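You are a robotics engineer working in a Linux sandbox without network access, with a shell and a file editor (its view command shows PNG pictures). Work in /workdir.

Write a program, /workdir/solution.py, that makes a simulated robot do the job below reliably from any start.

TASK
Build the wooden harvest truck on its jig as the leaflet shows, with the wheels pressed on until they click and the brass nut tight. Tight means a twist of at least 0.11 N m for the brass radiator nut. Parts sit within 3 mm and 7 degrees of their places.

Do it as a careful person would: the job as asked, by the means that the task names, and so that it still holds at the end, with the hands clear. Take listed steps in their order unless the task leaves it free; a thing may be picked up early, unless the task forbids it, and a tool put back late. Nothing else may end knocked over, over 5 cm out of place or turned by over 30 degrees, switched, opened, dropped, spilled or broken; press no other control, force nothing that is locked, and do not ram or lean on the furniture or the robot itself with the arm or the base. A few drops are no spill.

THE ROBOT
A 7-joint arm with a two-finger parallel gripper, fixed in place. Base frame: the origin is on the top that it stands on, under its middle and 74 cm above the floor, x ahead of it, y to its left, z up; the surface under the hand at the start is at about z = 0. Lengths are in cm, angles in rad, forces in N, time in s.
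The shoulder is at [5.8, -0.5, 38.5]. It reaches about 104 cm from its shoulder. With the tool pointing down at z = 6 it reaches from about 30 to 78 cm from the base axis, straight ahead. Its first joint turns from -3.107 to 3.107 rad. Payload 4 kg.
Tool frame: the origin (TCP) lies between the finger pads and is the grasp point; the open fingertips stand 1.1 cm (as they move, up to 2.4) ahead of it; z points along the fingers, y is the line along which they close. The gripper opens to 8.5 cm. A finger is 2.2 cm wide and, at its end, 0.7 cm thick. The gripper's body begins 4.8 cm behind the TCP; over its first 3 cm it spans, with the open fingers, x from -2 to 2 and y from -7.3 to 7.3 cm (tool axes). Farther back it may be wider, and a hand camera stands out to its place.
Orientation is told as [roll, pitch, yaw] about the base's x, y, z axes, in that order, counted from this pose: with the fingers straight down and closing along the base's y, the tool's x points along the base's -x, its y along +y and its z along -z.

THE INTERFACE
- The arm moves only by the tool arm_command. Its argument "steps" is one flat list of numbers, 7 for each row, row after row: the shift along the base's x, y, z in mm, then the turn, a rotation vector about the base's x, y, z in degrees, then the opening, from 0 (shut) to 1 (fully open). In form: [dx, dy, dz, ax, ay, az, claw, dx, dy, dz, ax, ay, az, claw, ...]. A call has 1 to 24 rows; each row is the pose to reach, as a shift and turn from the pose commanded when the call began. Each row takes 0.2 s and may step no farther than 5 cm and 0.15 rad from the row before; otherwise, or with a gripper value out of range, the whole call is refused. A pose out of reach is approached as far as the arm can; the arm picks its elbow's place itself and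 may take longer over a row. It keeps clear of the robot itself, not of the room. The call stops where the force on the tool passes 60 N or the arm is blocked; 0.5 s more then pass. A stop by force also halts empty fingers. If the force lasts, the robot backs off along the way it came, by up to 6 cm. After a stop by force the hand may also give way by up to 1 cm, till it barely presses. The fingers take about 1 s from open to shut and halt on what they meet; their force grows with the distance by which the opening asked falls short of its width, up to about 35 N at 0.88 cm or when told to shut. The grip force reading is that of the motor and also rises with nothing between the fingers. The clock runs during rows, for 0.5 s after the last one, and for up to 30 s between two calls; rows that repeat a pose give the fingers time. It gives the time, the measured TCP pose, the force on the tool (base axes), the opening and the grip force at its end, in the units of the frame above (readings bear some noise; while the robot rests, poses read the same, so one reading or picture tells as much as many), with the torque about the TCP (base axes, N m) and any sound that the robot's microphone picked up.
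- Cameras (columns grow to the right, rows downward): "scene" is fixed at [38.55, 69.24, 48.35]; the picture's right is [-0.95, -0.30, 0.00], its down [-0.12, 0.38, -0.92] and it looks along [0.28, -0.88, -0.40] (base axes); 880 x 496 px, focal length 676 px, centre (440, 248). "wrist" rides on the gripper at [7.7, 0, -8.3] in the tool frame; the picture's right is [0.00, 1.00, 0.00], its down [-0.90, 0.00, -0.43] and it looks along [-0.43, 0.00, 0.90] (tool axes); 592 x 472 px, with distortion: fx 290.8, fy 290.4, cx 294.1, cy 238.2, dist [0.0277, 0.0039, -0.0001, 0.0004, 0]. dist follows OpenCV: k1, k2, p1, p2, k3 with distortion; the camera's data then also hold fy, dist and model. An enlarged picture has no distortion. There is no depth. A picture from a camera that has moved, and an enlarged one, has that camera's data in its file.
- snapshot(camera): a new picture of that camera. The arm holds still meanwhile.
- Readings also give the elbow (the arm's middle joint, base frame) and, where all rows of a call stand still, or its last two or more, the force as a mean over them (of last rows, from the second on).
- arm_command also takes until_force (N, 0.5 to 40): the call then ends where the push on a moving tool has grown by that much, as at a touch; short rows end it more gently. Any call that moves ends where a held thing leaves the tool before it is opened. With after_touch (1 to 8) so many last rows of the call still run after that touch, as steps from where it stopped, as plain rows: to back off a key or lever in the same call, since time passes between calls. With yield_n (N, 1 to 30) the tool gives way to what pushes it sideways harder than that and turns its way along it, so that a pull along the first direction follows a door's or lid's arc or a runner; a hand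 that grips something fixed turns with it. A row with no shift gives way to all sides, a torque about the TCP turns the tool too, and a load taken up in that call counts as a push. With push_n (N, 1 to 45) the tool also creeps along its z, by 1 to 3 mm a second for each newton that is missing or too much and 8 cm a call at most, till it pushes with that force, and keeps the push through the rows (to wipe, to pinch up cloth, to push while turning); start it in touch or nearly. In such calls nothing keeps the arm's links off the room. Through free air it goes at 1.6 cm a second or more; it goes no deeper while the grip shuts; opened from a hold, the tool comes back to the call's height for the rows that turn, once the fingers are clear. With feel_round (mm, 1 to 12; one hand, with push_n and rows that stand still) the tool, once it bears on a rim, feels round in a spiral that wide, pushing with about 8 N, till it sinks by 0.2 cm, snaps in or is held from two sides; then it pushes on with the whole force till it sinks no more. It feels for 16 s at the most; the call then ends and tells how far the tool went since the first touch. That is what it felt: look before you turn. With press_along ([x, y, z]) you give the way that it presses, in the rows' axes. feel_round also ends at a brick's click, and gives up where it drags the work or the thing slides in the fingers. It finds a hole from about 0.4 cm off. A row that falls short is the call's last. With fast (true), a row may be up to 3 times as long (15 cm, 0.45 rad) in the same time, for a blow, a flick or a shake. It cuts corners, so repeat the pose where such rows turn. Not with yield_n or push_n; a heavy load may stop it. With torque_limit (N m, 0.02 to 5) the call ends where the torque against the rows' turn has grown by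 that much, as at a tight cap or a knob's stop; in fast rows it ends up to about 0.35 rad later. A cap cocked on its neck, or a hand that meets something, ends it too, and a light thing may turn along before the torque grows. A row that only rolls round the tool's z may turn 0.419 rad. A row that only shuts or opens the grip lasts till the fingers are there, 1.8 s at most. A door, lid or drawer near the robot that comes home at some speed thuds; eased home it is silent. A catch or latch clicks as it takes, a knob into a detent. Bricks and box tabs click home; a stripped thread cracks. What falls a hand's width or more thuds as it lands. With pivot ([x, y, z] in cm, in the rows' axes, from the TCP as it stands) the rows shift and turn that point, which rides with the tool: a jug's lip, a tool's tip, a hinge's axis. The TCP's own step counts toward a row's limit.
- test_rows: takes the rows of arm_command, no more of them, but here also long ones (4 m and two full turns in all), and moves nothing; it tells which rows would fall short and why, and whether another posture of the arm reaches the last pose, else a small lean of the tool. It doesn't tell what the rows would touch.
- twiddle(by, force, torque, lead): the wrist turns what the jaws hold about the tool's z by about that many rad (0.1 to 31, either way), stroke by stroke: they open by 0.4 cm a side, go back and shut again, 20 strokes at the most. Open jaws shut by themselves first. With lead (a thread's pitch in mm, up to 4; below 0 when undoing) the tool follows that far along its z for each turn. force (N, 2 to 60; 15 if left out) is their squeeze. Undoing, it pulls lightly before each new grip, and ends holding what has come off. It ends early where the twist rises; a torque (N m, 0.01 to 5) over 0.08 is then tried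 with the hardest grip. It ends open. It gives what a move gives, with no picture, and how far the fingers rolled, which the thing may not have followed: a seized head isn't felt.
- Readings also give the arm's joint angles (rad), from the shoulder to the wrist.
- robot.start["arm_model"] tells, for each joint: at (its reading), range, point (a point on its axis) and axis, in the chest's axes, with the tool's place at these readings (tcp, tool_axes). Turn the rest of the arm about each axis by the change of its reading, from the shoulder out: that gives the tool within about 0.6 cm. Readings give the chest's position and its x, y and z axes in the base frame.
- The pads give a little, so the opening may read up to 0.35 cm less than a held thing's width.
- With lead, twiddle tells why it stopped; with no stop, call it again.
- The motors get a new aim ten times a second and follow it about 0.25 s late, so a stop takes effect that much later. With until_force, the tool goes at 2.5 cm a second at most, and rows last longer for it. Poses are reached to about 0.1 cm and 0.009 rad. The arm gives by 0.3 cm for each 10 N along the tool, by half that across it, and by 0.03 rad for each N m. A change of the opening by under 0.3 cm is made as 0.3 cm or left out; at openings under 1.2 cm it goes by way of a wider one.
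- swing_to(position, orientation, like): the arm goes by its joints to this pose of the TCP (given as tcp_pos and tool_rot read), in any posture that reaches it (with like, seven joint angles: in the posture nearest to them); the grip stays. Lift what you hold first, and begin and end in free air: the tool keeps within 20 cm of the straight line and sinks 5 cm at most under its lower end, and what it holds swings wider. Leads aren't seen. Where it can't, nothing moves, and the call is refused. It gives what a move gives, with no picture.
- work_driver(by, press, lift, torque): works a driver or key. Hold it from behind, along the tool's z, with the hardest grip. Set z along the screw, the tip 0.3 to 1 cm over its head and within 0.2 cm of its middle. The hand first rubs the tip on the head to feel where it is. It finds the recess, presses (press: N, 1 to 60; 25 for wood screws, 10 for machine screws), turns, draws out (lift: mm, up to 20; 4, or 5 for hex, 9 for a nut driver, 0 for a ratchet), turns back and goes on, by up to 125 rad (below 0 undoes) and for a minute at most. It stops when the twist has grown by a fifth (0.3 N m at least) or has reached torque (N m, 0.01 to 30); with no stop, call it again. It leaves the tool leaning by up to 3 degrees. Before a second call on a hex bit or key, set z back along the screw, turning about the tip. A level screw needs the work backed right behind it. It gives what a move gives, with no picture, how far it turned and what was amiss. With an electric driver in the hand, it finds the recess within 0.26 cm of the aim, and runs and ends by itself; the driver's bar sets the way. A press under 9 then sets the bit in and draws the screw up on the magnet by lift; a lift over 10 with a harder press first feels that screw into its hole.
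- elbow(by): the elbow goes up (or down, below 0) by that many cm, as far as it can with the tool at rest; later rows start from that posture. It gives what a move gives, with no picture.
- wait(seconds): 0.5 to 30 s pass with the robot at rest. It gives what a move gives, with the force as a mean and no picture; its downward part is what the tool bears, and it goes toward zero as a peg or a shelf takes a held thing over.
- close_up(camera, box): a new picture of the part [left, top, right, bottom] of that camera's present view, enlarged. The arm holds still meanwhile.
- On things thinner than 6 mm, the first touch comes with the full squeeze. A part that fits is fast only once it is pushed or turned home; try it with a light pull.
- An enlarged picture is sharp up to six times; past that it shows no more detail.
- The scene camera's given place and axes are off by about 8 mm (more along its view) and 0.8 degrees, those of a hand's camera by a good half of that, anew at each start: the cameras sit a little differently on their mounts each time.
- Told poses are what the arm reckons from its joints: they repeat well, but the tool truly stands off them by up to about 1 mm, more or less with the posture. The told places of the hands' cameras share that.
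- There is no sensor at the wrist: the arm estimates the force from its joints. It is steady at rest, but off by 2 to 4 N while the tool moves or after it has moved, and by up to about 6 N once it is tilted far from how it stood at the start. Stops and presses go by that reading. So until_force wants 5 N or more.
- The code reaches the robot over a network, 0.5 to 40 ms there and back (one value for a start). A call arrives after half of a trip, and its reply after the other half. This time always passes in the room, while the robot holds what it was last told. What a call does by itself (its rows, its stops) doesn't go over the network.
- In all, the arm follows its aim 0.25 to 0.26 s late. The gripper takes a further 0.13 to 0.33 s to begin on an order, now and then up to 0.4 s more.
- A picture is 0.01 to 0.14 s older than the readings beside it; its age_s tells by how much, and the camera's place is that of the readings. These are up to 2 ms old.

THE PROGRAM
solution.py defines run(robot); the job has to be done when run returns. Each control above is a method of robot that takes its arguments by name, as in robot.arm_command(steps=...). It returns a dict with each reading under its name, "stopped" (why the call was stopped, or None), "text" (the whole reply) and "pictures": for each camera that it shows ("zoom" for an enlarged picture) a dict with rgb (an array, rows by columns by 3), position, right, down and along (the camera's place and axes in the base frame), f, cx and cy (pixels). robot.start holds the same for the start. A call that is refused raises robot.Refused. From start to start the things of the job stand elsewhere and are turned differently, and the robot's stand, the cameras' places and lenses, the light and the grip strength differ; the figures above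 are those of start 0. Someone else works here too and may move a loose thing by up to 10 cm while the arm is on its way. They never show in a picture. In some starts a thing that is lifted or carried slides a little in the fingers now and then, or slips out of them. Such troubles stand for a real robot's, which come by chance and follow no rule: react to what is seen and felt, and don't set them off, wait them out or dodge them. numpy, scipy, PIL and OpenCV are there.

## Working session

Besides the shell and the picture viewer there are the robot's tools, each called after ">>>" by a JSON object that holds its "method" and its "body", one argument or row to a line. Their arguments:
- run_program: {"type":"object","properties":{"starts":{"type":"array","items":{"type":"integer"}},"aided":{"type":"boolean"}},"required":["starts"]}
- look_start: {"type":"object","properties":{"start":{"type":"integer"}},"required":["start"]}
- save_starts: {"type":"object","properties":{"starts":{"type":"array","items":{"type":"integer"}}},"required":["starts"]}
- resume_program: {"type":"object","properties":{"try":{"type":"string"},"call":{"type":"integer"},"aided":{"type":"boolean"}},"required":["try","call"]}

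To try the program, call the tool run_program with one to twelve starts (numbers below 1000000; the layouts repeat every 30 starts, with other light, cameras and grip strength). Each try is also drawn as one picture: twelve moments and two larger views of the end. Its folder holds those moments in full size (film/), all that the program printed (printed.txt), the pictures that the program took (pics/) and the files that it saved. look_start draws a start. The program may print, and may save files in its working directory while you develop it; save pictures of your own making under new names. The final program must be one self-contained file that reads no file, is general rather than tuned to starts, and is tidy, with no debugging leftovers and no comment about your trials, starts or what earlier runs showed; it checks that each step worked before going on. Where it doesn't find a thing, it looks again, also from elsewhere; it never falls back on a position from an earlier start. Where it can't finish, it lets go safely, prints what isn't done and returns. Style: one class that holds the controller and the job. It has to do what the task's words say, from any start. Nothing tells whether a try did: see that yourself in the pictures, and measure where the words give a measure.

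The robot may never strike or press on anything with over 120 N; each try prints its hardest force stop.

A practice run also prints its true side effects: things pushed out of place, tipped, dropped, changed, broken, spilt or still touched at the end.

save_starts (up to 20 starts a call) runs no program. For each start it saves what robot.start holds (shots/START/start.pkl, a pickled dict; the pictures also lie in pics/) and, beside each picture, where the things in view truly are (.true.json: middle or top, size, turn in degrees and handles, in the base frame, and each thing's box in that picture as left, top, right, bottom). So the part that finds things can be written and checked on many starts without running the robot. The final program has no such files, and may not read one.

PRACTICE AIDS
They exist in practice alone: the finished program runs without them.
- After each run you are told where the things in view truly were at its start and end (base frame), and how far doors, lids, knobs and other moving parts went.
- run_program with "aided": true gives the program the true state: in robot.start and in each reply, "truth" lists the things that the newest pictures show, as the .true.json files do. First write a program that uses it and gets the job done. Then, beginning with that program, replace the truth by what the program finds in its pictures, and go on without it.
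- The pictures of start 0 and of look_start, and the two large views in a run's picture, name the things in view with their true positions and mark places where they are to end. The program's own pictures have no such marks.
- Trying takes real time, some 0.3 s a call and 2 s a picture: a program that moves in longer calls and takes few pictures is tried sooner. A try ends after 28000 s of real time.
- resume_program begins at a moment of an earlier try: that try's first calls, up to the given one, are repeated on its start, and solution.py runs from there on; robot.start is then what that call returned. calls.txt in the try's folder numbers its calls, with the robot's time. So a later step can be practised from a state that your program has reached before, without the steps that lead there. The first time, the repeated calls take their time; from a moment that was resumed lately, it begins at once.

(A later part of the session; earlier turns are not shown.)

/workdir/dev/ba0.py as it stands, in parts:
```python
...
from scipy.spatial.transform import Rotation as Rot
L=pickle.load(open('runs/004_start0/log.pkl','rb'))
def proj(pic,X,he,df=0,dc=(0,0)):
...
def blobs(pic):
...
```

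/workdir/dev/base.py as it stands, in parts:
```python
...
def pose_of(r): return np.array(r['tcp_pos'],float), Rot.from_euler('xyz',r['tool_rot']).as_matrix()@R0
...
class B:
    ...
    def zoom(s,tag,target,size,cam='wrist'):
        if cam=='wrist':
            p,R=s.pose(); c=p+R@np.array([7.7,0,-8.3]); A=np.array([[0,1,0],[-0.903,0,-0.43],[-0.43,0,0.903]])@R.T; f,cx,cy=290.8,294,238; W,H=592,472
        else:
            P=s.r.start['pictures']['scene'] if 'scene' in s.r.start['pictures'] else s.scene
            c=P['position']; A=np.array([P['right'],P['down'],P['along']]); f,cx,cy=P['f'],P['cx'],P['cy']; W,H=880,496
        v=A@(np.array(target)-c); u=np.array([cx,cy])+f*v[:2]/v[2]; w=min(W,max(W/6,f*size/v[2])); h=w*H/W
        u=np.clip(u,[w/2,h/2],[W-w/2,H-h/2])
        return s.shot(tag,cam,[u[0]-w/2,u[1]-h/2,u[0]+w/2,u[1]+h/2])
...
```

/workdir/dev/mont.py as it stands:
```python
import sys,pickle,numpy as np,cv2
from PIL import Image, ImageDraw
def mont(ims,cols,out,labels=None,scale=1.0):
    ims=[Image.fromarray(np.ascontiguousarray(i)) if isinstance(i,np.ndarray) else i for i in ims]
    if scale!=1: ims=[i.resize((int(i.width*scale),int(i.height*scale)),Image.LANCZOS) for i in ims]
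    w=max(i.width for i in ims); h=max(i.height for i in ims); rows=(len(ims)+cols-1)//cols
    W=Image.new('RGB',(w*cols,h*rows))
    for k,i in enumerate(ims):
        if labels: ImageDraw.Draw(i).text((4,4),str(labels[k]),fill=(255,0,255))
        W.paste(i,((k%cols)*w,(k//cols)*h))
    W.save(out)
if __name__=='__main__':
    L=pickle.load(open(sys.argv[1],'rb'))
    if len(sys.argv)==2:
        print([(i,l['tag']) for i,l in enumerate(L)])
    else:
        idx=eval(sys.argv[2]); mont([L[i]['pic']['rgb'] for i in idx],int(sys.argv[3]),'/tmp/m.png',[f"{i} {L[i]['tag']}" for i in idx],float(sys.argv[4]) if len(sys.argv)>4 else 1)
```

View /tmp/m1.png

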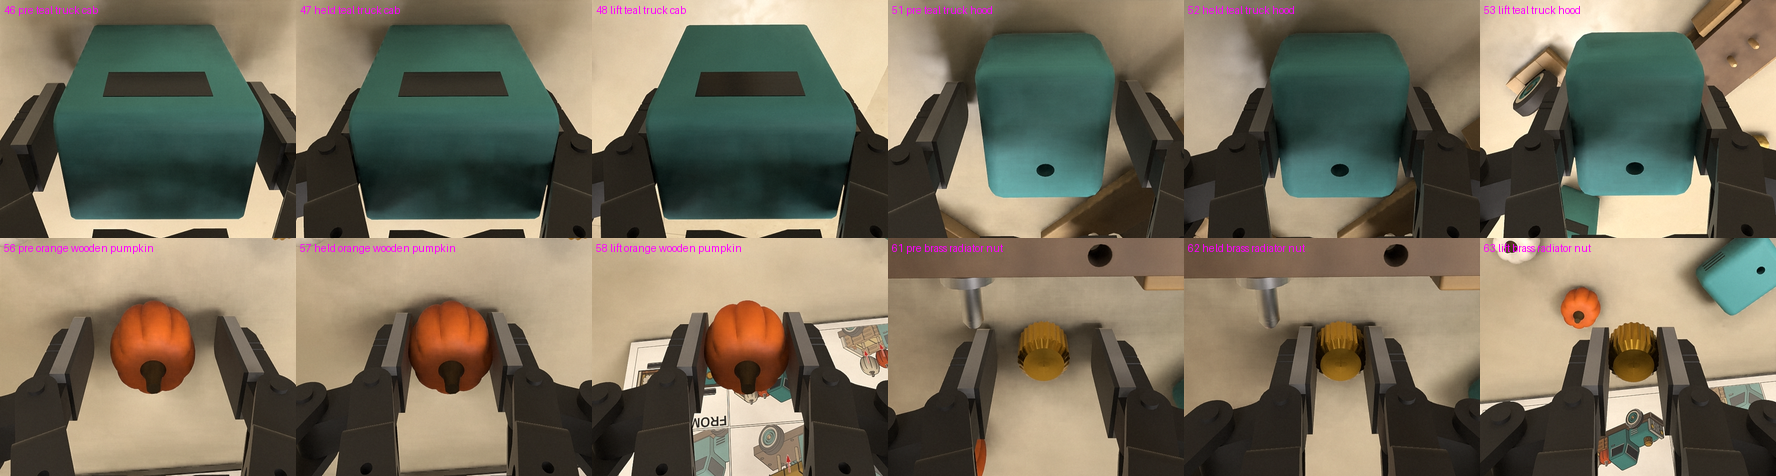

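View /tmp/m2.png

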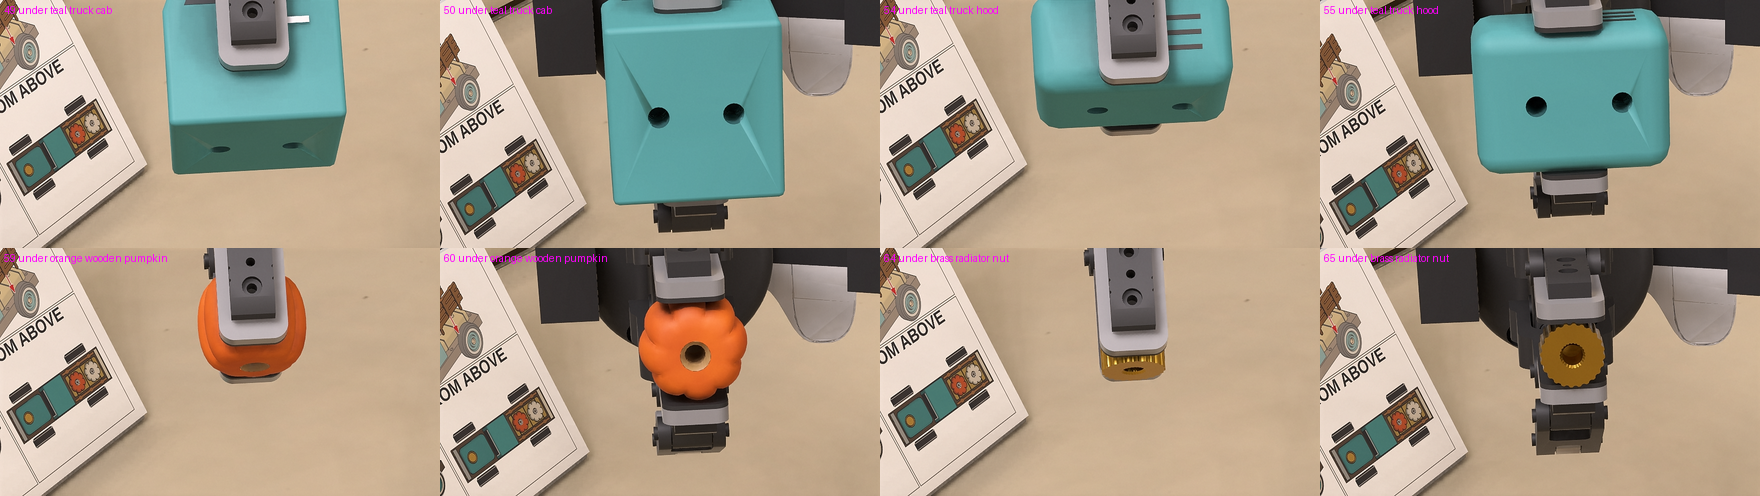

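View /tmp/m3.png

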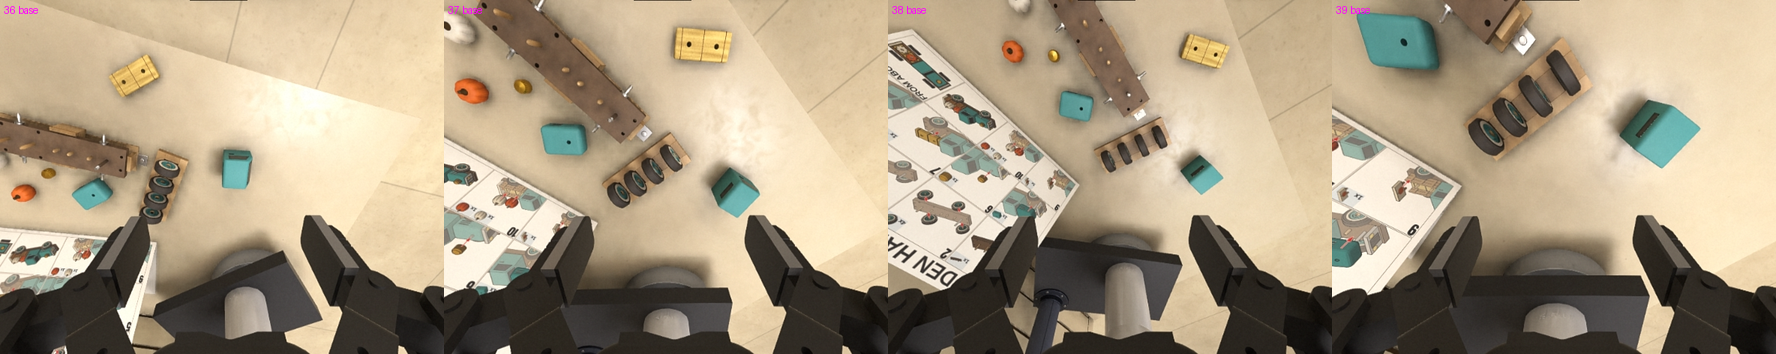

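View /tmp/m.png

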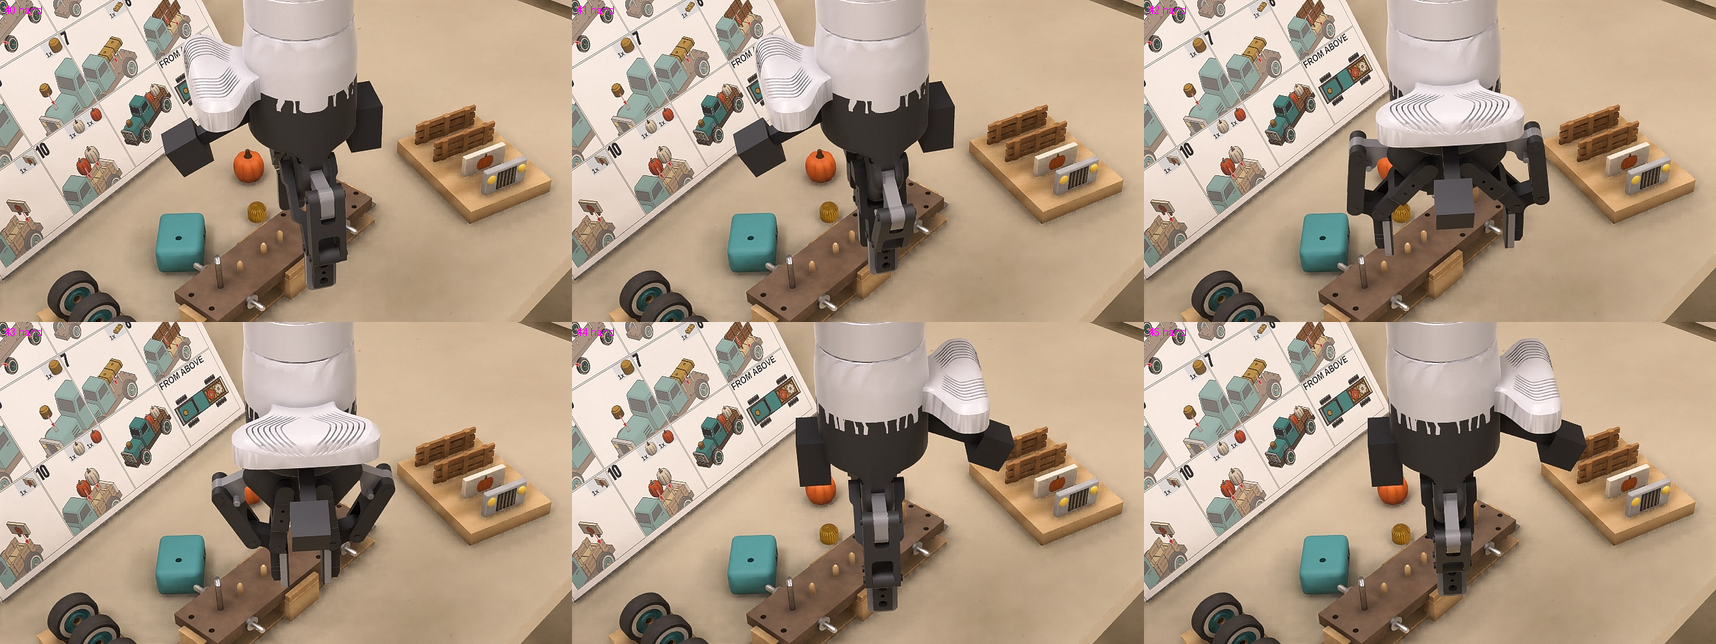

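```bash
cd /workdir
cat > dev/fitlib.py <<'EOF'
import numpy as np, cv2, pickle
from scipy.optimize import least_squares
from scipy.spatial.transform import Rotation as Rot
def frame(p=(0,0,0),rv=(0,0,0)):
    T=np.eye(4); T[:3,:3]=Rot.from_rotvec(rv).as_matrix(); T[:3,3]=p; return T
def app(T,P): return np.asarray(P)@T[:3,:3].T+T[:3,3]
def told(pic):
    T=np.eye(4); T[:3,:3]=Rot.from_matrix(np.array([pic['right'],pic['down'],pic['along']]).T).as_matrix(); T[:3,3]=pic['position']; return T
class V:
    def __init__(s,pic,D=np.eye(4)):
        s.pic=pic; s.T0=told(pic); s.T=s.T0@D; s.f=pic['f']; s.c=np.array([pic['cx'],pic['cy']])-0.5; s.rgb=pic['rgb']
        s.img=cv2.GaussianBlur(np.log(s.rgb.astype(np.float32)+12),(0,0),0.8)
    def proj(s,P):
        v=(np.atleast_2d(P)-s.T[:3,3])@s.T[:3,:3]; return s.c+s.f*v[:,:2]/v[:,2:]
    def back(s,uv,z):
        d=np.c_[(np.atleast_2d(uv)-s.c)/s.f,np.ones(len(np.atleast_2d(uv)))]@s.T[:3,:3].T
        return s.T[:3,3]+d*((z-s.T[2,3])/d[:,2:])
def ball(n=12):
    a,b=np.meshgrid(np.arange(2*n)*np.pi/n,np.linspace(-np.pi/2,np.pi/2,n+1)); return np.c_[(np.cos(a)*np.cos(b)).ravel(),(np.sin(a)*np.cos(b)).ravel(),np.sin(b).ravel()]
BALL=ball(8)
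def rounded(P,r): return (np.asarray(P,float)[:,None]+r*BALL).reshape(-1,3)
def box(lo,hi,r=0):
    P=np.array([[x,y,z] for x in (lo[0]+r,hi[0]-r) for y in (lo[1]+r,hi[1]-r) for z in (lo[2]+r,hi[2]-r)]); return rounded(P,r) if r else P
def lathe(prof,at=(0,0,0),axis=2,n=48):
    a=np.arange(n)*2*np.pi/n
    P=np.concatenate([np.c_[r*np.cos(a),r*np.sin(a),np.full(n,z)] for r,z in prof]); return np.roll(P,axis-2,1)+at
def outline(v,P,step=4):
    uv=v.proj(P); i=cv2.convexHull(uv.astype(np.float32),returnPoints=False)[:,0]; j=np.roll(i,-1)
    e=uv[j]-uv[i]; L=np.linalg.norm(e,axis=1)+1e-9; cum=np.r_[0,np.cumsum(L)]
    s=np.arange(step/2,cum[-1],step); k=np.searchsorted(cum,s)-1; t=(s-cum[k])/L[k]
    n=np.c_[e[k,1],-e[k,0]]/L[k,None]
    return i[k],j[k],t,n
def edges(v,uv,n,rng):
    t=np.arange(-rng-1,rng+1.01,0.5,dtype=np.float32)
    X=(uv[:,None]+t[:,None]*n[:,None]).astype(np.float32)
    pr=cv2.remap(v.img,X[...,0],X[...,1],cv2.INTER_LINEAR,borderMode=cv2.BORDER_REPLICATE)
    d=pr[:,2:]-pr[:,:-2]; m=d.mean(2,keepdims=True); g=np.sqrt((m[...,0]**2)+4*((d-m)**2).sum(2)); tt=t[1:-1]
    w=g*np.exp(-0.5*(tt/rng)**2); k=w[:,1:-1].argmax(1)+1; r=np.arange(len(k))
    a,b,c=g[r,k-1],g[r,k],g[r,k+1]; off=np.clip(0.5*(a-c)/np.minimum(a-2*b+c,-1e-6),-1,1)
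    H,W=v.img.shape[:2]; ok=(uv[:,0]>2)&(uv[:,1]>2)&(uv[:,0]<W-3)&(uv[:,1]<H-3)&(b>0.03)
    return tt[k]+0.5*off,b,ok
def shapefit(views,fn,x0,free=None,sched=(0.4,0.25,0.15,0.08,0.05,0.04,0.04),keep=None,show=None,sig=None):
    """fn(x)-> list of point sets in the base frame; every set is fitted by its convex outline"""
    x=np.array(x0,float); x0=x.copy(); free=np.arange(len(x)) if free is None else np.array(free)
    for rg in sched:
        S=fn(x); obs=[]
        for vi,v in enumerate(views):
            for pi,P in enumerate(S):
                i,j,t,n=outline(v,P); X=P[i]+(P[j]-P[i])*t[:,None]
                if not len(X): continue
                sc=v.f/np.linalg.norm(X.mean(0)-v.T[:3,3]); uv=v.proj(X)
                o,g,ok=edges(v,uv,n,max(2,int(rg*sc)))
                if keep: ok&=keep(vi,pi,X,n)
                obs.append((v,pi,i[ok],j[ok],t[ok],n[ok],((uv*n).sum(1)+o)[ok],sc,vi))
        def res(y):
            z=x.copy(); z[free]=y; S=fn(z)
            return np.concatenate([((v.proj(S[pi][i]+(S[pi][j]-S[pi][i])*t[:,None])*n).sum(1)-d)/sc for v,pi,i,j,t,n,d,sc,_ in obs if len(i)]+[(y-x0[free])*0.02])
        s=least_squares(res,x[free],loss='cauchy',f_scale=max(rg/4,0.012),max_nfev=12); x[free]=s.x
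    print('n',len(s.fun),'med',np.median(np.abs(s.fun)).round(4))
    if show:
        from mont import mont
        S=fn(x); ims=[]
        for v in views:
            im=v.rgb.copy()
            for P in S:
                h=cv2.convexHull(v.proj(P).astype(np.float32)); cv2.polylines(im,[(h*16).astype(np.int32)],True,(255,0,255),1,cv2.LINE_AA,4)
            ims.append(im)
        mont(ims,min(3,len(ims)),show)
    return x
HOLES=np.array([[-11,1.4],[-11,-1.4],[3.35,2.45],[3.35,-2.45],[9.15,2.45],[9.15,-2.45],[11,1.2],[11,-1.2]])
def calib(L,idx,ch0):
    from ba0 import blobs
    B={i:blobs(L[i]['pic']) for i in idx}; x=np.r_[np.zeros(6),ch0,4.1,0,0]
    def un(x): return frame(x[:3],x[3:6]),frame([x[6],x[7],x[9]],[0,0,x[8]])@frame(rv=[x[10],x[11],0])
    Vs={i:V(L[i]['pic']) for i in idx}; H=np.c_[HOLES,np.zeros(8)]
    for tol in (1,0.4,0.15):
        D,C=un(x); obs=[]
        for i in idx:
            v=Vs[i]; v.T=v.T0@D; W=app(C,H); uv=v.proj(W)
            for j in range(8):
                if not len(B[i]): continue
                d=np.linalg.norm(B[i][:,:2]-uv[j],axis=1); sc=v.f/np.linalg.norm(W[j]-v.T[:3,3])
                if d.min()<tol*sc and 0.2<B[i][d.argmin(),2]/sc<0.45: obs.append((v,j,B[i][d.argmin(),:2],sc))
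        def res(x):
            D,C=un(x); W=app(C,H)
            for v in Vs.values(): v.T=v.T0@D
            return np.concatenate([(v.proj(W[j])[0]-uv)/sc for v,j,uv,sc in obs])
        s=least_squares(res,x,loss='soft_l1',f_scale=0.03); x=s.x
    print('calib',len(obs),np.sqrt(np.mean(s.fun**2)).round(4),x[:3].round(3),np.degrees(x[3:6]).round(2),x[[6,7,9]].round(3),np.degrees(x[[8,10,11]]).round(2))
    return un(x)
EOF
cat > dev/geo1.py <<'EOF'
import sys; sys.path.insert(0,'dev')
from fitlib import *
np.set_printoptions(precision=3,suppress=True,linewidth=160)
L=pickle.load(open('runs/005_start9/log.pkl','rb')); D,C=calib(L,range(12),[53,13.4,np.radians(45)])
L0=pickle.load(open('runs/004_start0/log.pkl','rb')); D0,C0=calib(L0,[i for i in range(44) if i%4],[57.3,-10.7,np.radians(135)])
pickle.dump((D,C,D0,C0),open('dev/cal.pkl','wb'))
vs=lambda r:[V(L[i]['pic'],D) for i in r]
def put(x): return frame([x[0],x[1],x[3]],[0,0,x[2]])
def cab(x):
    l,w,h,xt,zb,r=x[4:10]
    P=[[a,s*(w-r),b] for s in (1,-1) for a,b in ((-l+r,r),(l-r,r),(l-r,h-r),(xt,h-r),(-l+r,zb))]
    return [app(put(x),rounded(P,r))]
print('cab',shapefit(vs(range(12,18)),cab,[32.8,-13,np.radians(56),0,2.8,2.9,6.6,-1.3,3.4,0.25],show='/tmp/cab.png'))
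def hood(x):
    l,w,h,r,hx,hr=x[4:10]
    return [app(put(x),box([-l,-w,0],[l,w,h],r)),app(put(x),lathe([(hr,h)],[hx,0,0]))]
print('hood',shapefit(vs(range(22,27)),hood,[42.7,17,np.radians(87),0,3.2,2.4,3.4,0.7,-1.15,0.31],show='/tmp/hood.png'))
def bale(x):
    l,w,h,r,hx,hx2,hr=x[4:11]
    return [app(put(x),box([-l,-w,0],[l,w,h],r)),app(put(x),lathe([(hr,h)],[hx,0,0])),app(put(x),lathe([(hr,h)],[hx2,0,0]))]
print('bale',shapefit(vs(range(18,22)),bale,[56.3,-5.5,np.radians(85),0,4,1.9,1.6,0.4,-2,2,0.33],show='/tmp/bale.png'))
def nut(x):
    r,h1,r2,h2=x[4:8]
    return [app(put(x),lathe([(r,0),(r,h1),(r2,h2)]))]
print('nut',shapefit(vs(range(27,30)),nut,[50.9,22.3,0,0,1.03,1.2,0.8,1.6],free=[0,1,4,5,6,7],show='/tmp/nut.png'))
def pump(x):
    r,h,e,r1,z1,r2,z2=x[4:11]; a=np.linspace(-np.pi/2,np.pi/2,17)
    return [app(put(x),lathe(np.c_[r*np.abs(np.cos(a))**e,h/2*(1+np.sign(a)*np.abs(np.sin(a))**e)])),app(put(x),lathe([(r1,z1),(r2,z2)]))]
print('orange',shapefit(vs(range(30,33)),pump,[50.1,29.5,0,0,1.75,3.1,0.7,0.47,3.0,0.22,3.9],free=[0,1,4,5,6,7,8,9,10],show='/tmp/or.png'))
print('white',shapefit(vs(range(33,36)),pump,[58,28.4,0,0,1.75,3.1,0.7,0.47,3.0,0.22,3.9],free=[0,1,4,5,6,7,8,9,10],show='/tmp/wh.png'))
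EOF
python3 dev/geo1.py; python3 -c "
import sys; sys.path.insert(0,'dev')
from mont import *
ims=[Image.open(f'/tmp/{n}.png').crop((0,0,1776,476)) for n in ('cab','hood','nut','wh')]
mont(ims,1,'/tmp/m.png',scale=0.8)"
```

```text
calib 39 0.0072 [-0.296  0.222 -0.365] [ 0.3   0.16 -0.06] [52.973 13.539  4.205] [45.3  -0.15  0.32]
calib 93 0.0109 [ 0.093 -0.124  0.384] [-0.24 -0.33  0.06] [ 57.378 -10.663   4.088] [134.92   0.02   0.17]
n 1903 med 0.0115
cab [ 32.662 -12.948   0.985  -0.069   2.764   2.918   6.515  -1.571   3.805   0.28 ]
n 1680 med 0.0097
hood [42.645 17.084  1.533 -0.108  3.173  2.386  3.598  0.717 -1.183  0.338]
n 1460 med 0.0132
bale [56.212 -5.461  1.496 -0.008  3.98   1.892  1.58   0.251 -1.996  1.998  0.35 ]
n 349 med 0.0145
nut [50.789 22.332  0.     0.     1.02   1.193  0.822  1.577]
n 661 med 0.0191
orange [50.075 29.616  0.     0.     1.738  3.064  0.598  0.493  3.022  0.185  3.989]
n 536 med 0.0164
white [57.945 28.468  0.     0.     1.752  3.052  0.604  0.491  3.015  0.23   3.921]
```

View /tmp/m.png

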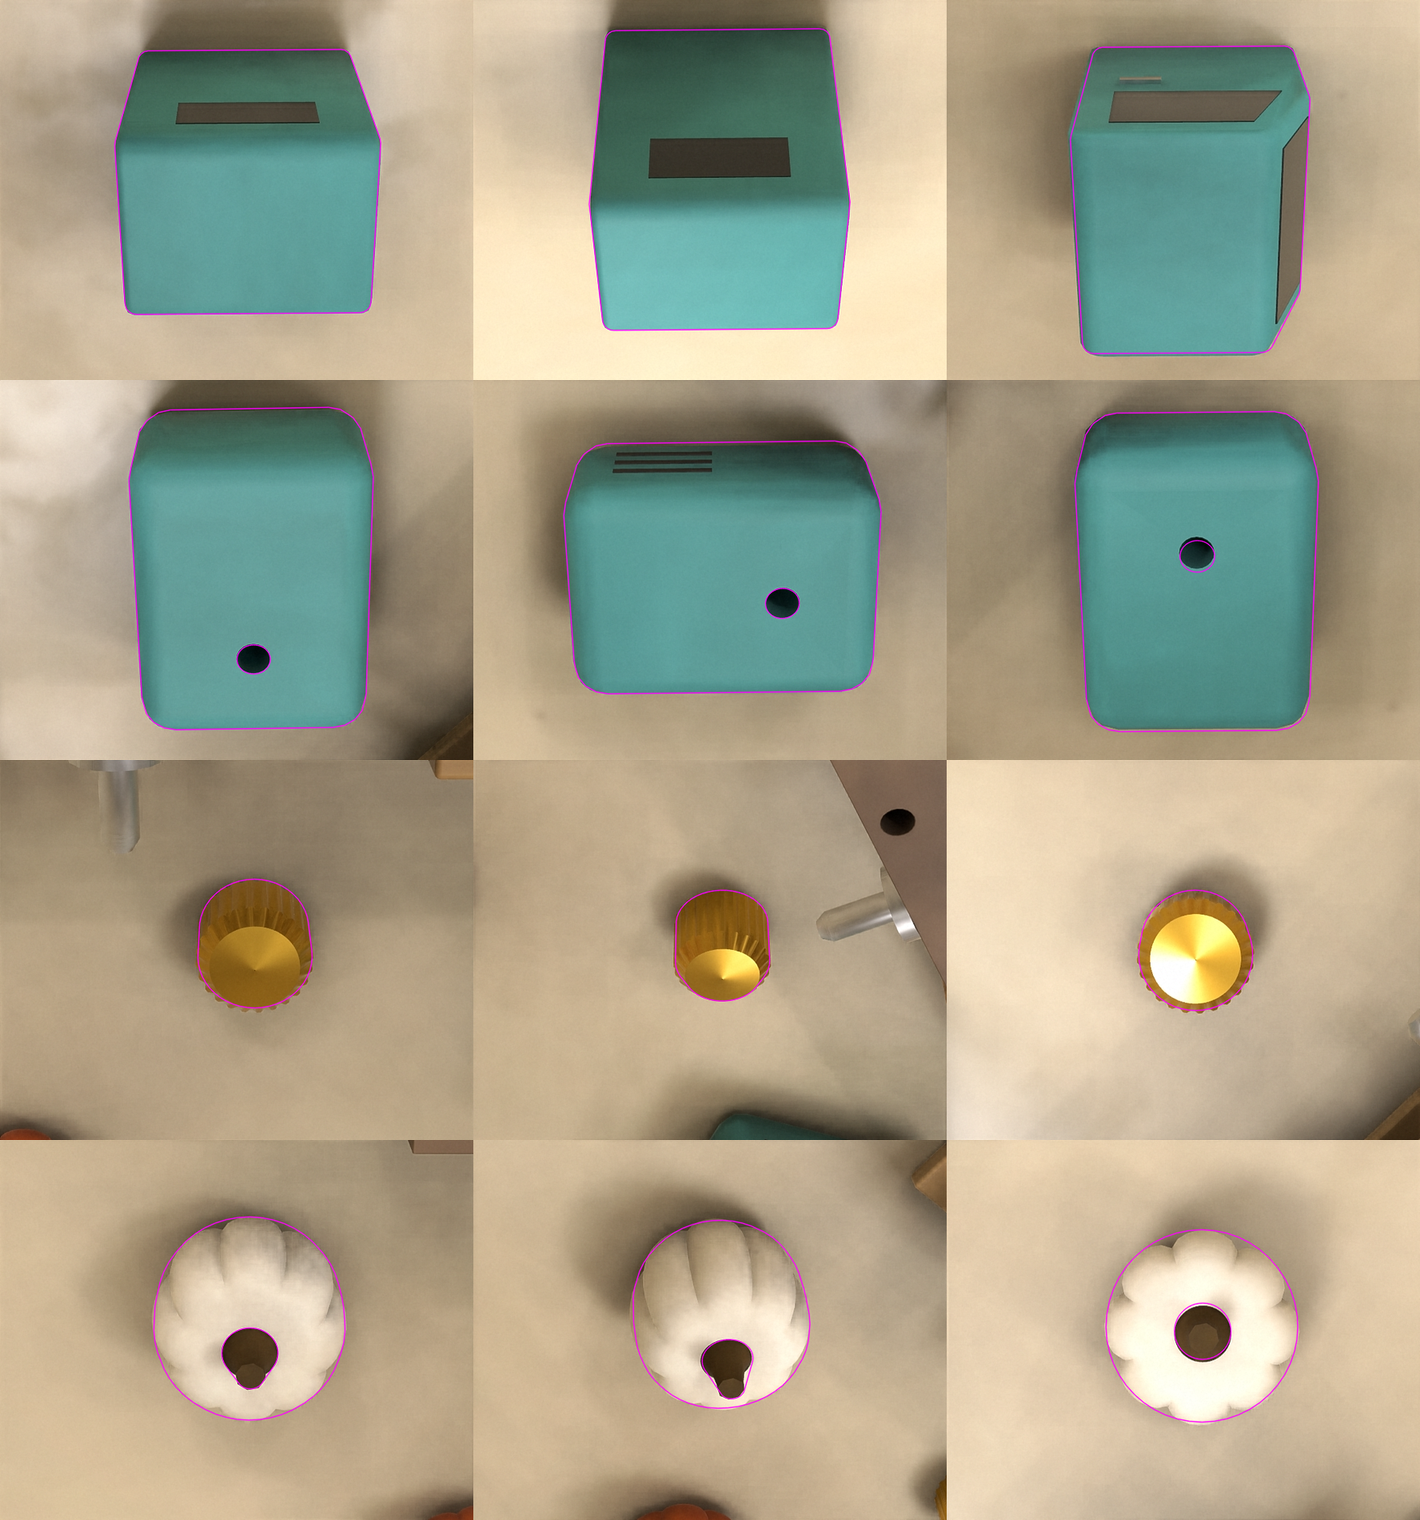

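```bash
cd /workdir; cat > dev/geo2.py <<'EOF'
import sys; sys.path.insert(0,'dev')
from fitlib import *
from ba0 import blobs
np.set_printoptions(precision=3,suppress=True,linewidth=160)
D,C,D0,C0=pickle.load(open('dev/cal.pkl','rb'))
L0=pickle.load(open('runs/004_start0/log.pkl','rb'))
# chassis: lock every view to the holes, then fit pins
H=np.c_[HOLES,np.zeros(8)]; vs=[]
for g in range(11):
    Vs=[V(L0[4*g+k]['pic'],D0) for k in (1,2,3)]; obs=[]
    for v in Vs:
        B=blobs(v.pic); uv=v.proj(app(C0,H))
        for j in range(8):
            if len(B):
                d=np.linalg.norm(B[:,:2]-uv[j],axis=1)
                if d.min()<6: obs.append((v,j,B[d.argmin(),:2]))
    s=least_squares(lambda x:np.concatenate([v.proj(app(C0,H[j])+x)[0]-uv for v,j,uv in obs]+[x*5]),np.zeros(3))
    for v in Vs: v.T=np.linalg.inv(C0)@frame(-s.x)@v.T; vs.append(v)
def inview(p): return [v for v in vs if (lambda u:20<u[0]<570 and 20<u[1]<455)(v.proj(p)[0])]
for x0,h in ((-8.3,4.3),(-5.4,1.1),(-2,1.1),(0.4,1.1),(4.4,2.6),(8.4,2.6)):
    fn=lambda x:[lathe([(x[2],0),(x[2],x[3]-x[4]),(x[5],x[3])],[x[0],x[1],0])]
    print('pin',shapefit(inview([x0,0,h]),fn,[x0,0,0.27,h,0.25,0.15],sched=(0.5,0.3,0.2,0.1,0.05,0.04),keep=lambda vi,pi,X,n:X[:,2]>0.3))
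for sx in (-7.3,7.3):
  for sy in (1,-1):
    fn=lambda x:[lathe([(x[2],sy*3.3),(x[2],sy*(x[3]-x[4])),(x[5],sy*x[3])],[x[0],0,x[1]],axis=1),lathe([(x[6],sy*3),(x[6],sy*x[7])],[x[0],0,x[1]],axis=1)]
    W=[v for v in inview([sx,sy*5,-.6]) if v.T[1,3]*sy>-5]
    print('axle',len(W),shapefit(W,fn,[sx,-0.65,0.27,5.0,0.3,0.15,0.8,3.4],sched=(0.4,0.3,0.2,0.1,0.05,0.04),keep=lambda vi,pi,X,n:(abs(X[:,1])>(3.6 if pi==0 else 3.1)),show='/tmp/ax.png'))
fn=lambda x:[np.array([[a,b,0] for a in x[:2] for b in x[2:4]])]
print('deck',shapefit(vs,fn,[-11.7,11.7,-3,3],sched=(0.15,0.1,0.05)))
vs=lambda r:[V(L0[i]['pic'],D0) for i in r]
def put(x): return frame([x[0],x[1],x[3]],[0,0,x[2]])
def wheel(x):
    R,w,r2,w2=x[4:8]
    return [app(put(x),lathe([(r2,-w),(R,-w2),(R,w2),(r2,w)],axis=1,n=64))]
print('wheel',shapefit(vs([78,81,85,87]),wheel,[73.5,-21.8,np.radians(136),3.3,2.5,0.8,2.2,0.55],show='/tmp/w.png'))
print('wheel',shapefit(vs([79,82,84,88]),wheel,[65.2,-30.5,np.radians(136),3.3,2.5,0.8,2.2,0.55]))
def ring(x,sg): return [app(put(x),lathe([(r,sg*y)],axis=1,n=64)) for r,y in (x[4:6],x[6:8],x[8:10])]
for i,c,sg in ((78,[73.5,-21.8],-1),(79,[65.2,-30.5],-1),(84,[73.5,-21.8],1),(85,[65.2,-30.5],1),(81,[73.5,-21.8],1),(82,[65.2,-30.5],-1)):
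    v=vs([i]); x=shapefit(v,wheel,[*c,np.radians(136),3.3,2.5,0.8,2.2,0.55],free=[0,1,2,3])
    print('rings',i,shapefit(v,lambda x:ring(x,sg),[*x[:4],1.9,0.8,1.45,0.8,0.5,0.8],free=range(4,10),sched=(0.1,0.05,0.04),show=f'/tmp/r{i}.png')[4:])
def slab(x): return [app(put(x),box([-x[4],-x[5],0],[x[4],x[5],x[6]],x[7]))]
print('grille',shapefit(vs([51,56,61,66,71,76]),slab,[50.2,14.6,np.radians(132),1.8,2.8,0.35,3.2,0.15],show='/tmp/g.png'))
print('gate',shapefit(vs([50,55,60,65,70,75]),slab,[47.4,12.1,np.radians(132),1.8,2.8,0.3,2.6,0.1],show='/tmp/t.png'))
def side(x): return [app(put(x),box([-x[4],-x[5],x[7]],[x[4],x[5],x[6]]))]
print('side',shapefit(vs([49,54,59,64,69,74]),side,[44.6,9.5,np.radians(132),1.8,4.2,0.22,2.8,0],free=range(7),show='/tmp/s.png'))
print('side',shapefit(vs([48,53,58,63,68,73]),side,[41.8,7,np.radians(132),1.8,4.2,0.22,2.8,0],free=range(7)))
def rack(x): return [app(put(x),box([-x[4],-x[5],0],[x[4],x[5],x[6]]))]
print('rack',shapefit(vs([47,52,57,62,67,72]),rack,[46,10.8,np.radians(132),0,5.6,7.5,1.8]))
print('wrack',shapefit(vs([77,80,83,86]),rack,[69.5,-26.2,np.radians(136),0,3.2,8.2,1.3]))
EOF
python3 dev/geo2.py 2>&1 | grep -v '^n '; python3 -c "
import sys; sys.path.insert(0,'dev')
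from mont import *
ims=[Image.open(f'/tmp/{n}.png').crop((0,0,1776,476)) for n in ('ax','g','s')]
mont([Image.open(f'/tmp/r{i}.png') for i in (79,84,81)],3,'/tmp/r.png')
mont(ims+[Image.open('/tmp/r.png')],1,'/tmp/m.png',scale=0.8)"
```

```text
pin [-8.415  0.004  0.297  4.189  0.238  0.211]
pin [-5.626  0.001  0.299  1.294  0.239  0.163]
pin [-2.232  0.001  0.3    1.294  0.233  0.167]
pin [ 0.162 -0.001  0.303  1.309  0.262  0.156]
pin [ 4.255 -0.001  0.299  2.884  0.215  0.161]
pin [ 8.25  -0.001  0.298  2.894  0.218  0.16 ]
axle 4 [-7.416 -0.702  0.298  4.8    0.196 -0.153  0.743  3.3  ]
axle 5 [-7.441 -0.56   0.109  4.778  0.349  0.102  0.66   3.293]
axle 4 [ 7.5   -0.776  0.434  4.795  0.3    0.463  0.881  3.334]
axle 5 [ 7.381 -0.723  0.338  5.084  0.233  0.168  0.792  3.324]
deck [-11.793  11.543  -2.988   2.991]
wheel [ 73.61  -21.938   2.375   3.237   2.48    0.789   2.248   0.545]
wheel [ 65.331 -30.55    2.377   3.231   2.483   0.78    2.257   0.545]
rings 78 [1.911 0.821 1.415 0.821 0.515 0.821]
rings 79 [1.907 0.806 1.44  0.806 0.5   0.812]
rings 84 [1.907 0.805 1.442 0.805 0.5   0.813]
rings 85 [1.926 0.825 1.428 0.824 0.495 0.826]
rings 81 [1.898 0.799 1.417 0.798 0.491 0.799]
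rings 82 [1.895 0.805 1.419 0.805 0.496 0.808]
grille [50.336 14.591  2.309  1.679  2.792  0.39   3.233  0.219]
gate [47.536 12.049  2.307  1.694  2.804  0.346  2.66   0.164]
side [44.727  9.491  2.308  1.719  4.173  0.184  2.762  0.   ]
side [41.914  6.953  2.306  1.731  4.16   0.191  2.726  0.   ]
rack [46.123 10.771  2.307 -0.016  5.585  7.484  1.691]
wrack [ 69.565 -26.335   2.376   0.043   3.196   8.173   1.15 ]
```

View /tmp/m.png

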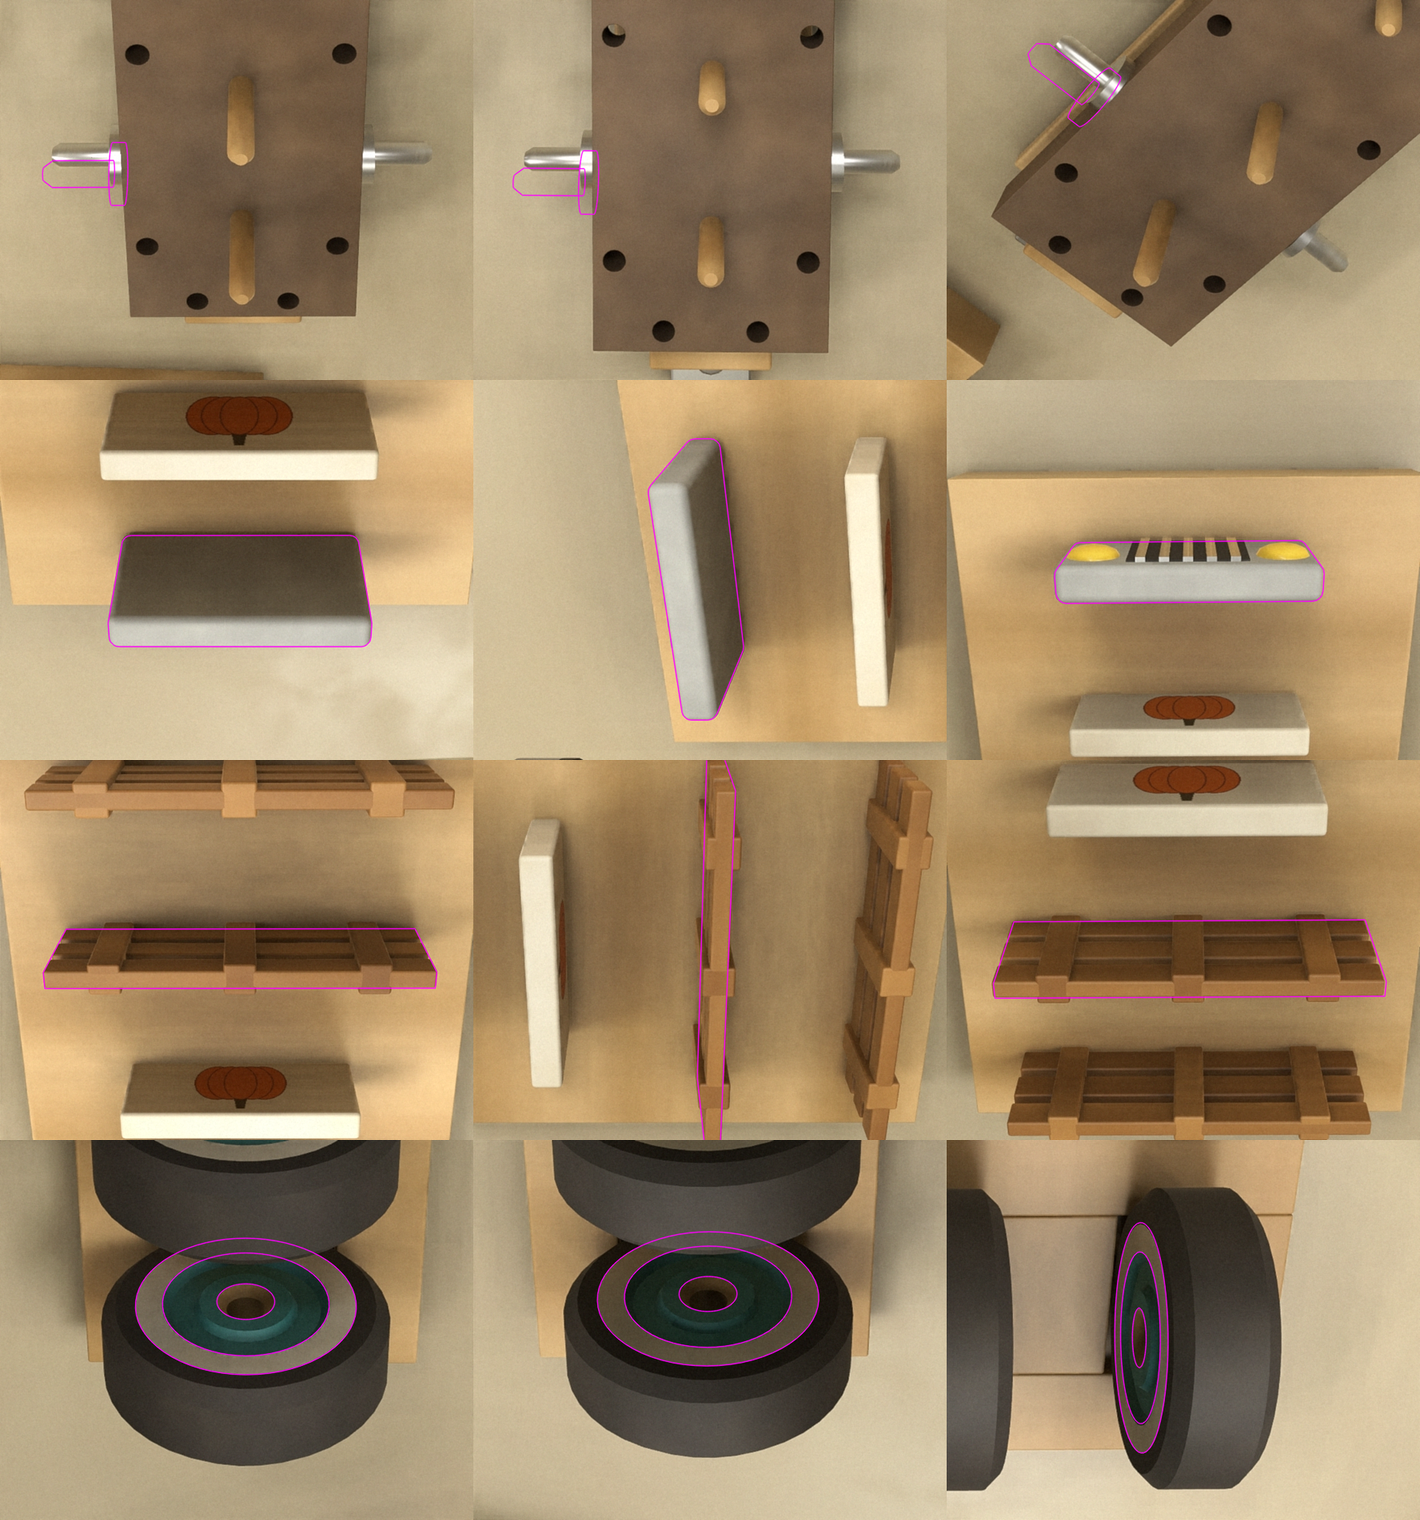

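```bash
cd /workdir; sed -i 's/^HOLES=.*/HOLES=np.array([[-10.9,1.4],[-10.9,-1.4],[3.5,2.45],[3.5,-2.45],[9.3,2.45],[9.3,-2.45],[11.15,1.2],[11.15,-1.2]])/' dev/fitlib.py
python3 - <<'EOF'
import re
s=open('dev/geo2.py').read()
s=s.replace("for sx in (-7.3,7.3)","for sx in (-7.3,6.9)").replace("[sx,-0.65,0.27,5.0,0.3,0.15,0.8,3.4],sched=(0.4,0.3,0.2,0.1,0.05,0.04)","[sx,-0.7,0.3,4.8,0.25,0.16,0.72,3.3],sched=(0.15,0.1,0.08,0.05,0.04)").replace("((-8.3,4.3),(-5.4,1.1),(-2,1.1),(0.4,1.1),(4.4,2.6),(8.4,2.6))","((-8.3,4.2),(-5.5,1.3),(-2.1,1.3),(0.3,1.3),(4.4,2.9),(8.4,2.9))")
s=s[:s.index("vs=lambda r")]
open('dev/geo3.py','w').write(s)
EOF
python3 dev/geo1.py | grep calib; python3 dev/geo3.py | grep -v '^n '
cat > dev/geo4.py <<'EOF'
import sys; sys.path.insert(0,'dev')
from fitlib import *
from mont import mont
from base import pose_of
def draw(im,v,P,col=(255,0,255)):
    h=cv2.convexHull(v.proj(P).astype(np.float32)); cv2.polylines(im,[(h*16).astype(np.int32)],True,col,1,cv2.LINE_AA,4)
def hand(w):
    tip=np.sqrt(5.75**2-(w/2-0.55)**2)-3.3; o=w/2; S=[]
    for s in (1,-1):
        S+=[box([-1.1,s*o,tip-3.75],[1.1,s*(o+0.75),tip]),box([-0.8,s*o,tip-3.75],[0.8,s*(o+1.4),tip-0.8]),
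            np.array([[x,s*y,z] for x in (-2,2) for y,z in ((o+0.1,tip-3.9),(o+1.6,tip-3.9),(o+3.2,tip-5.4),(6.0+o*0.35,-9.0),(6.0+o*0.35,-10),(0,-10),(0,-7))])]
    S+=[lathe([(3.8,-7.5),(4.0,-13),(4.6,-14),(4.6,-30)]),box([-6.2,-2,-12],[-3.7,2,-7.5]),box([6.3,-1.5,-12],[10.3,1.5,-7.7]),box([4,-4.8,-17],[8.5,4.8,-14])]
    return S
L=pickle.load(open('runs/005_start9/log.pkl','rb')); L0=pickle.load(open('runs/004_start0/log.pkl','rb')); ims=[]
for l,sh in [(L[40],0),(L[43],0),(L[42],0),(L0[44],1),(L0[45],1),(L[49],0)]:
    v=V(l['pic']); p,R=pose_of(l['read']); T=np.eye(4); T[:3,:3]=R; T[:3,3]=p; im=v.rgb.copy()
    for P in hand(l['read']['opening']): draw(im,v,app(T,P))
    ims.append(im[:,200:700])
mont(ims,3,'/tmp/m1.png')
ims=[]
ST=[box([-10,-13,7],[12,21,10]),lathe([(10,0),(10,4)]),lathe([(3,10),(3,60)],[-2,16,0])]
for s in (2,3,4,6,13,14):
    d=pickle.load(open(f'shots/{s}/start.pkl','rb')); v=V(d['pictures']['scene']); im=v.rgb.copy()
    for P in ST: draw(im,v,P)
    ims.append(im)
mont(ims,2,'/tmp/m2.png')
EOF
python3 dev/geo4.py
```

```text
calib 39 0.0052 [-0.273  0.252 -0.414] [0.35 0.1  0.03] [52.882 13.434  4.209] [45.23 -0.14  0.24]
calib 93 0.0103 [ 0.092 -0.124  0.332] [-0.24 -0.33  0.06] [ 57.473 -10.759   4.084] [134.93   0.04   0.12]
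pin [-8.296  0.004  0.298  4.205  0.196  0.211]
pin [-5.5    0.001  0.301  1.326  0.259  0.146]
pin [-2.1    0.001  0.301  1.315  0.247  0.156]
pin [ 0.299 -0.001  0.303  1.306  0.255  0.166]
pin [ 4.401 -0.001  0.3    2.912  0.238  0.15 ]
pin [ 8.403 -0.001  0.298  2.897  0.219  0.161]
axle 4 [-7.295 -0.695  0.295  4.805  0.196  0.17   0.743  3.305]
axle 5 [-7.294 -0.685  0.294  4.798  0.199  0.17   0.737  3.299]
axle 4 [ 6.905 -0.694  0.297  4.804  0.209  0.176  0.744  3.307]
axle 5 [ 6.901 -0.69   0.295  4.801  0.193  0.17   0.739  3.304]
deck [-11.69   11.698  -2.995   2.997]
```

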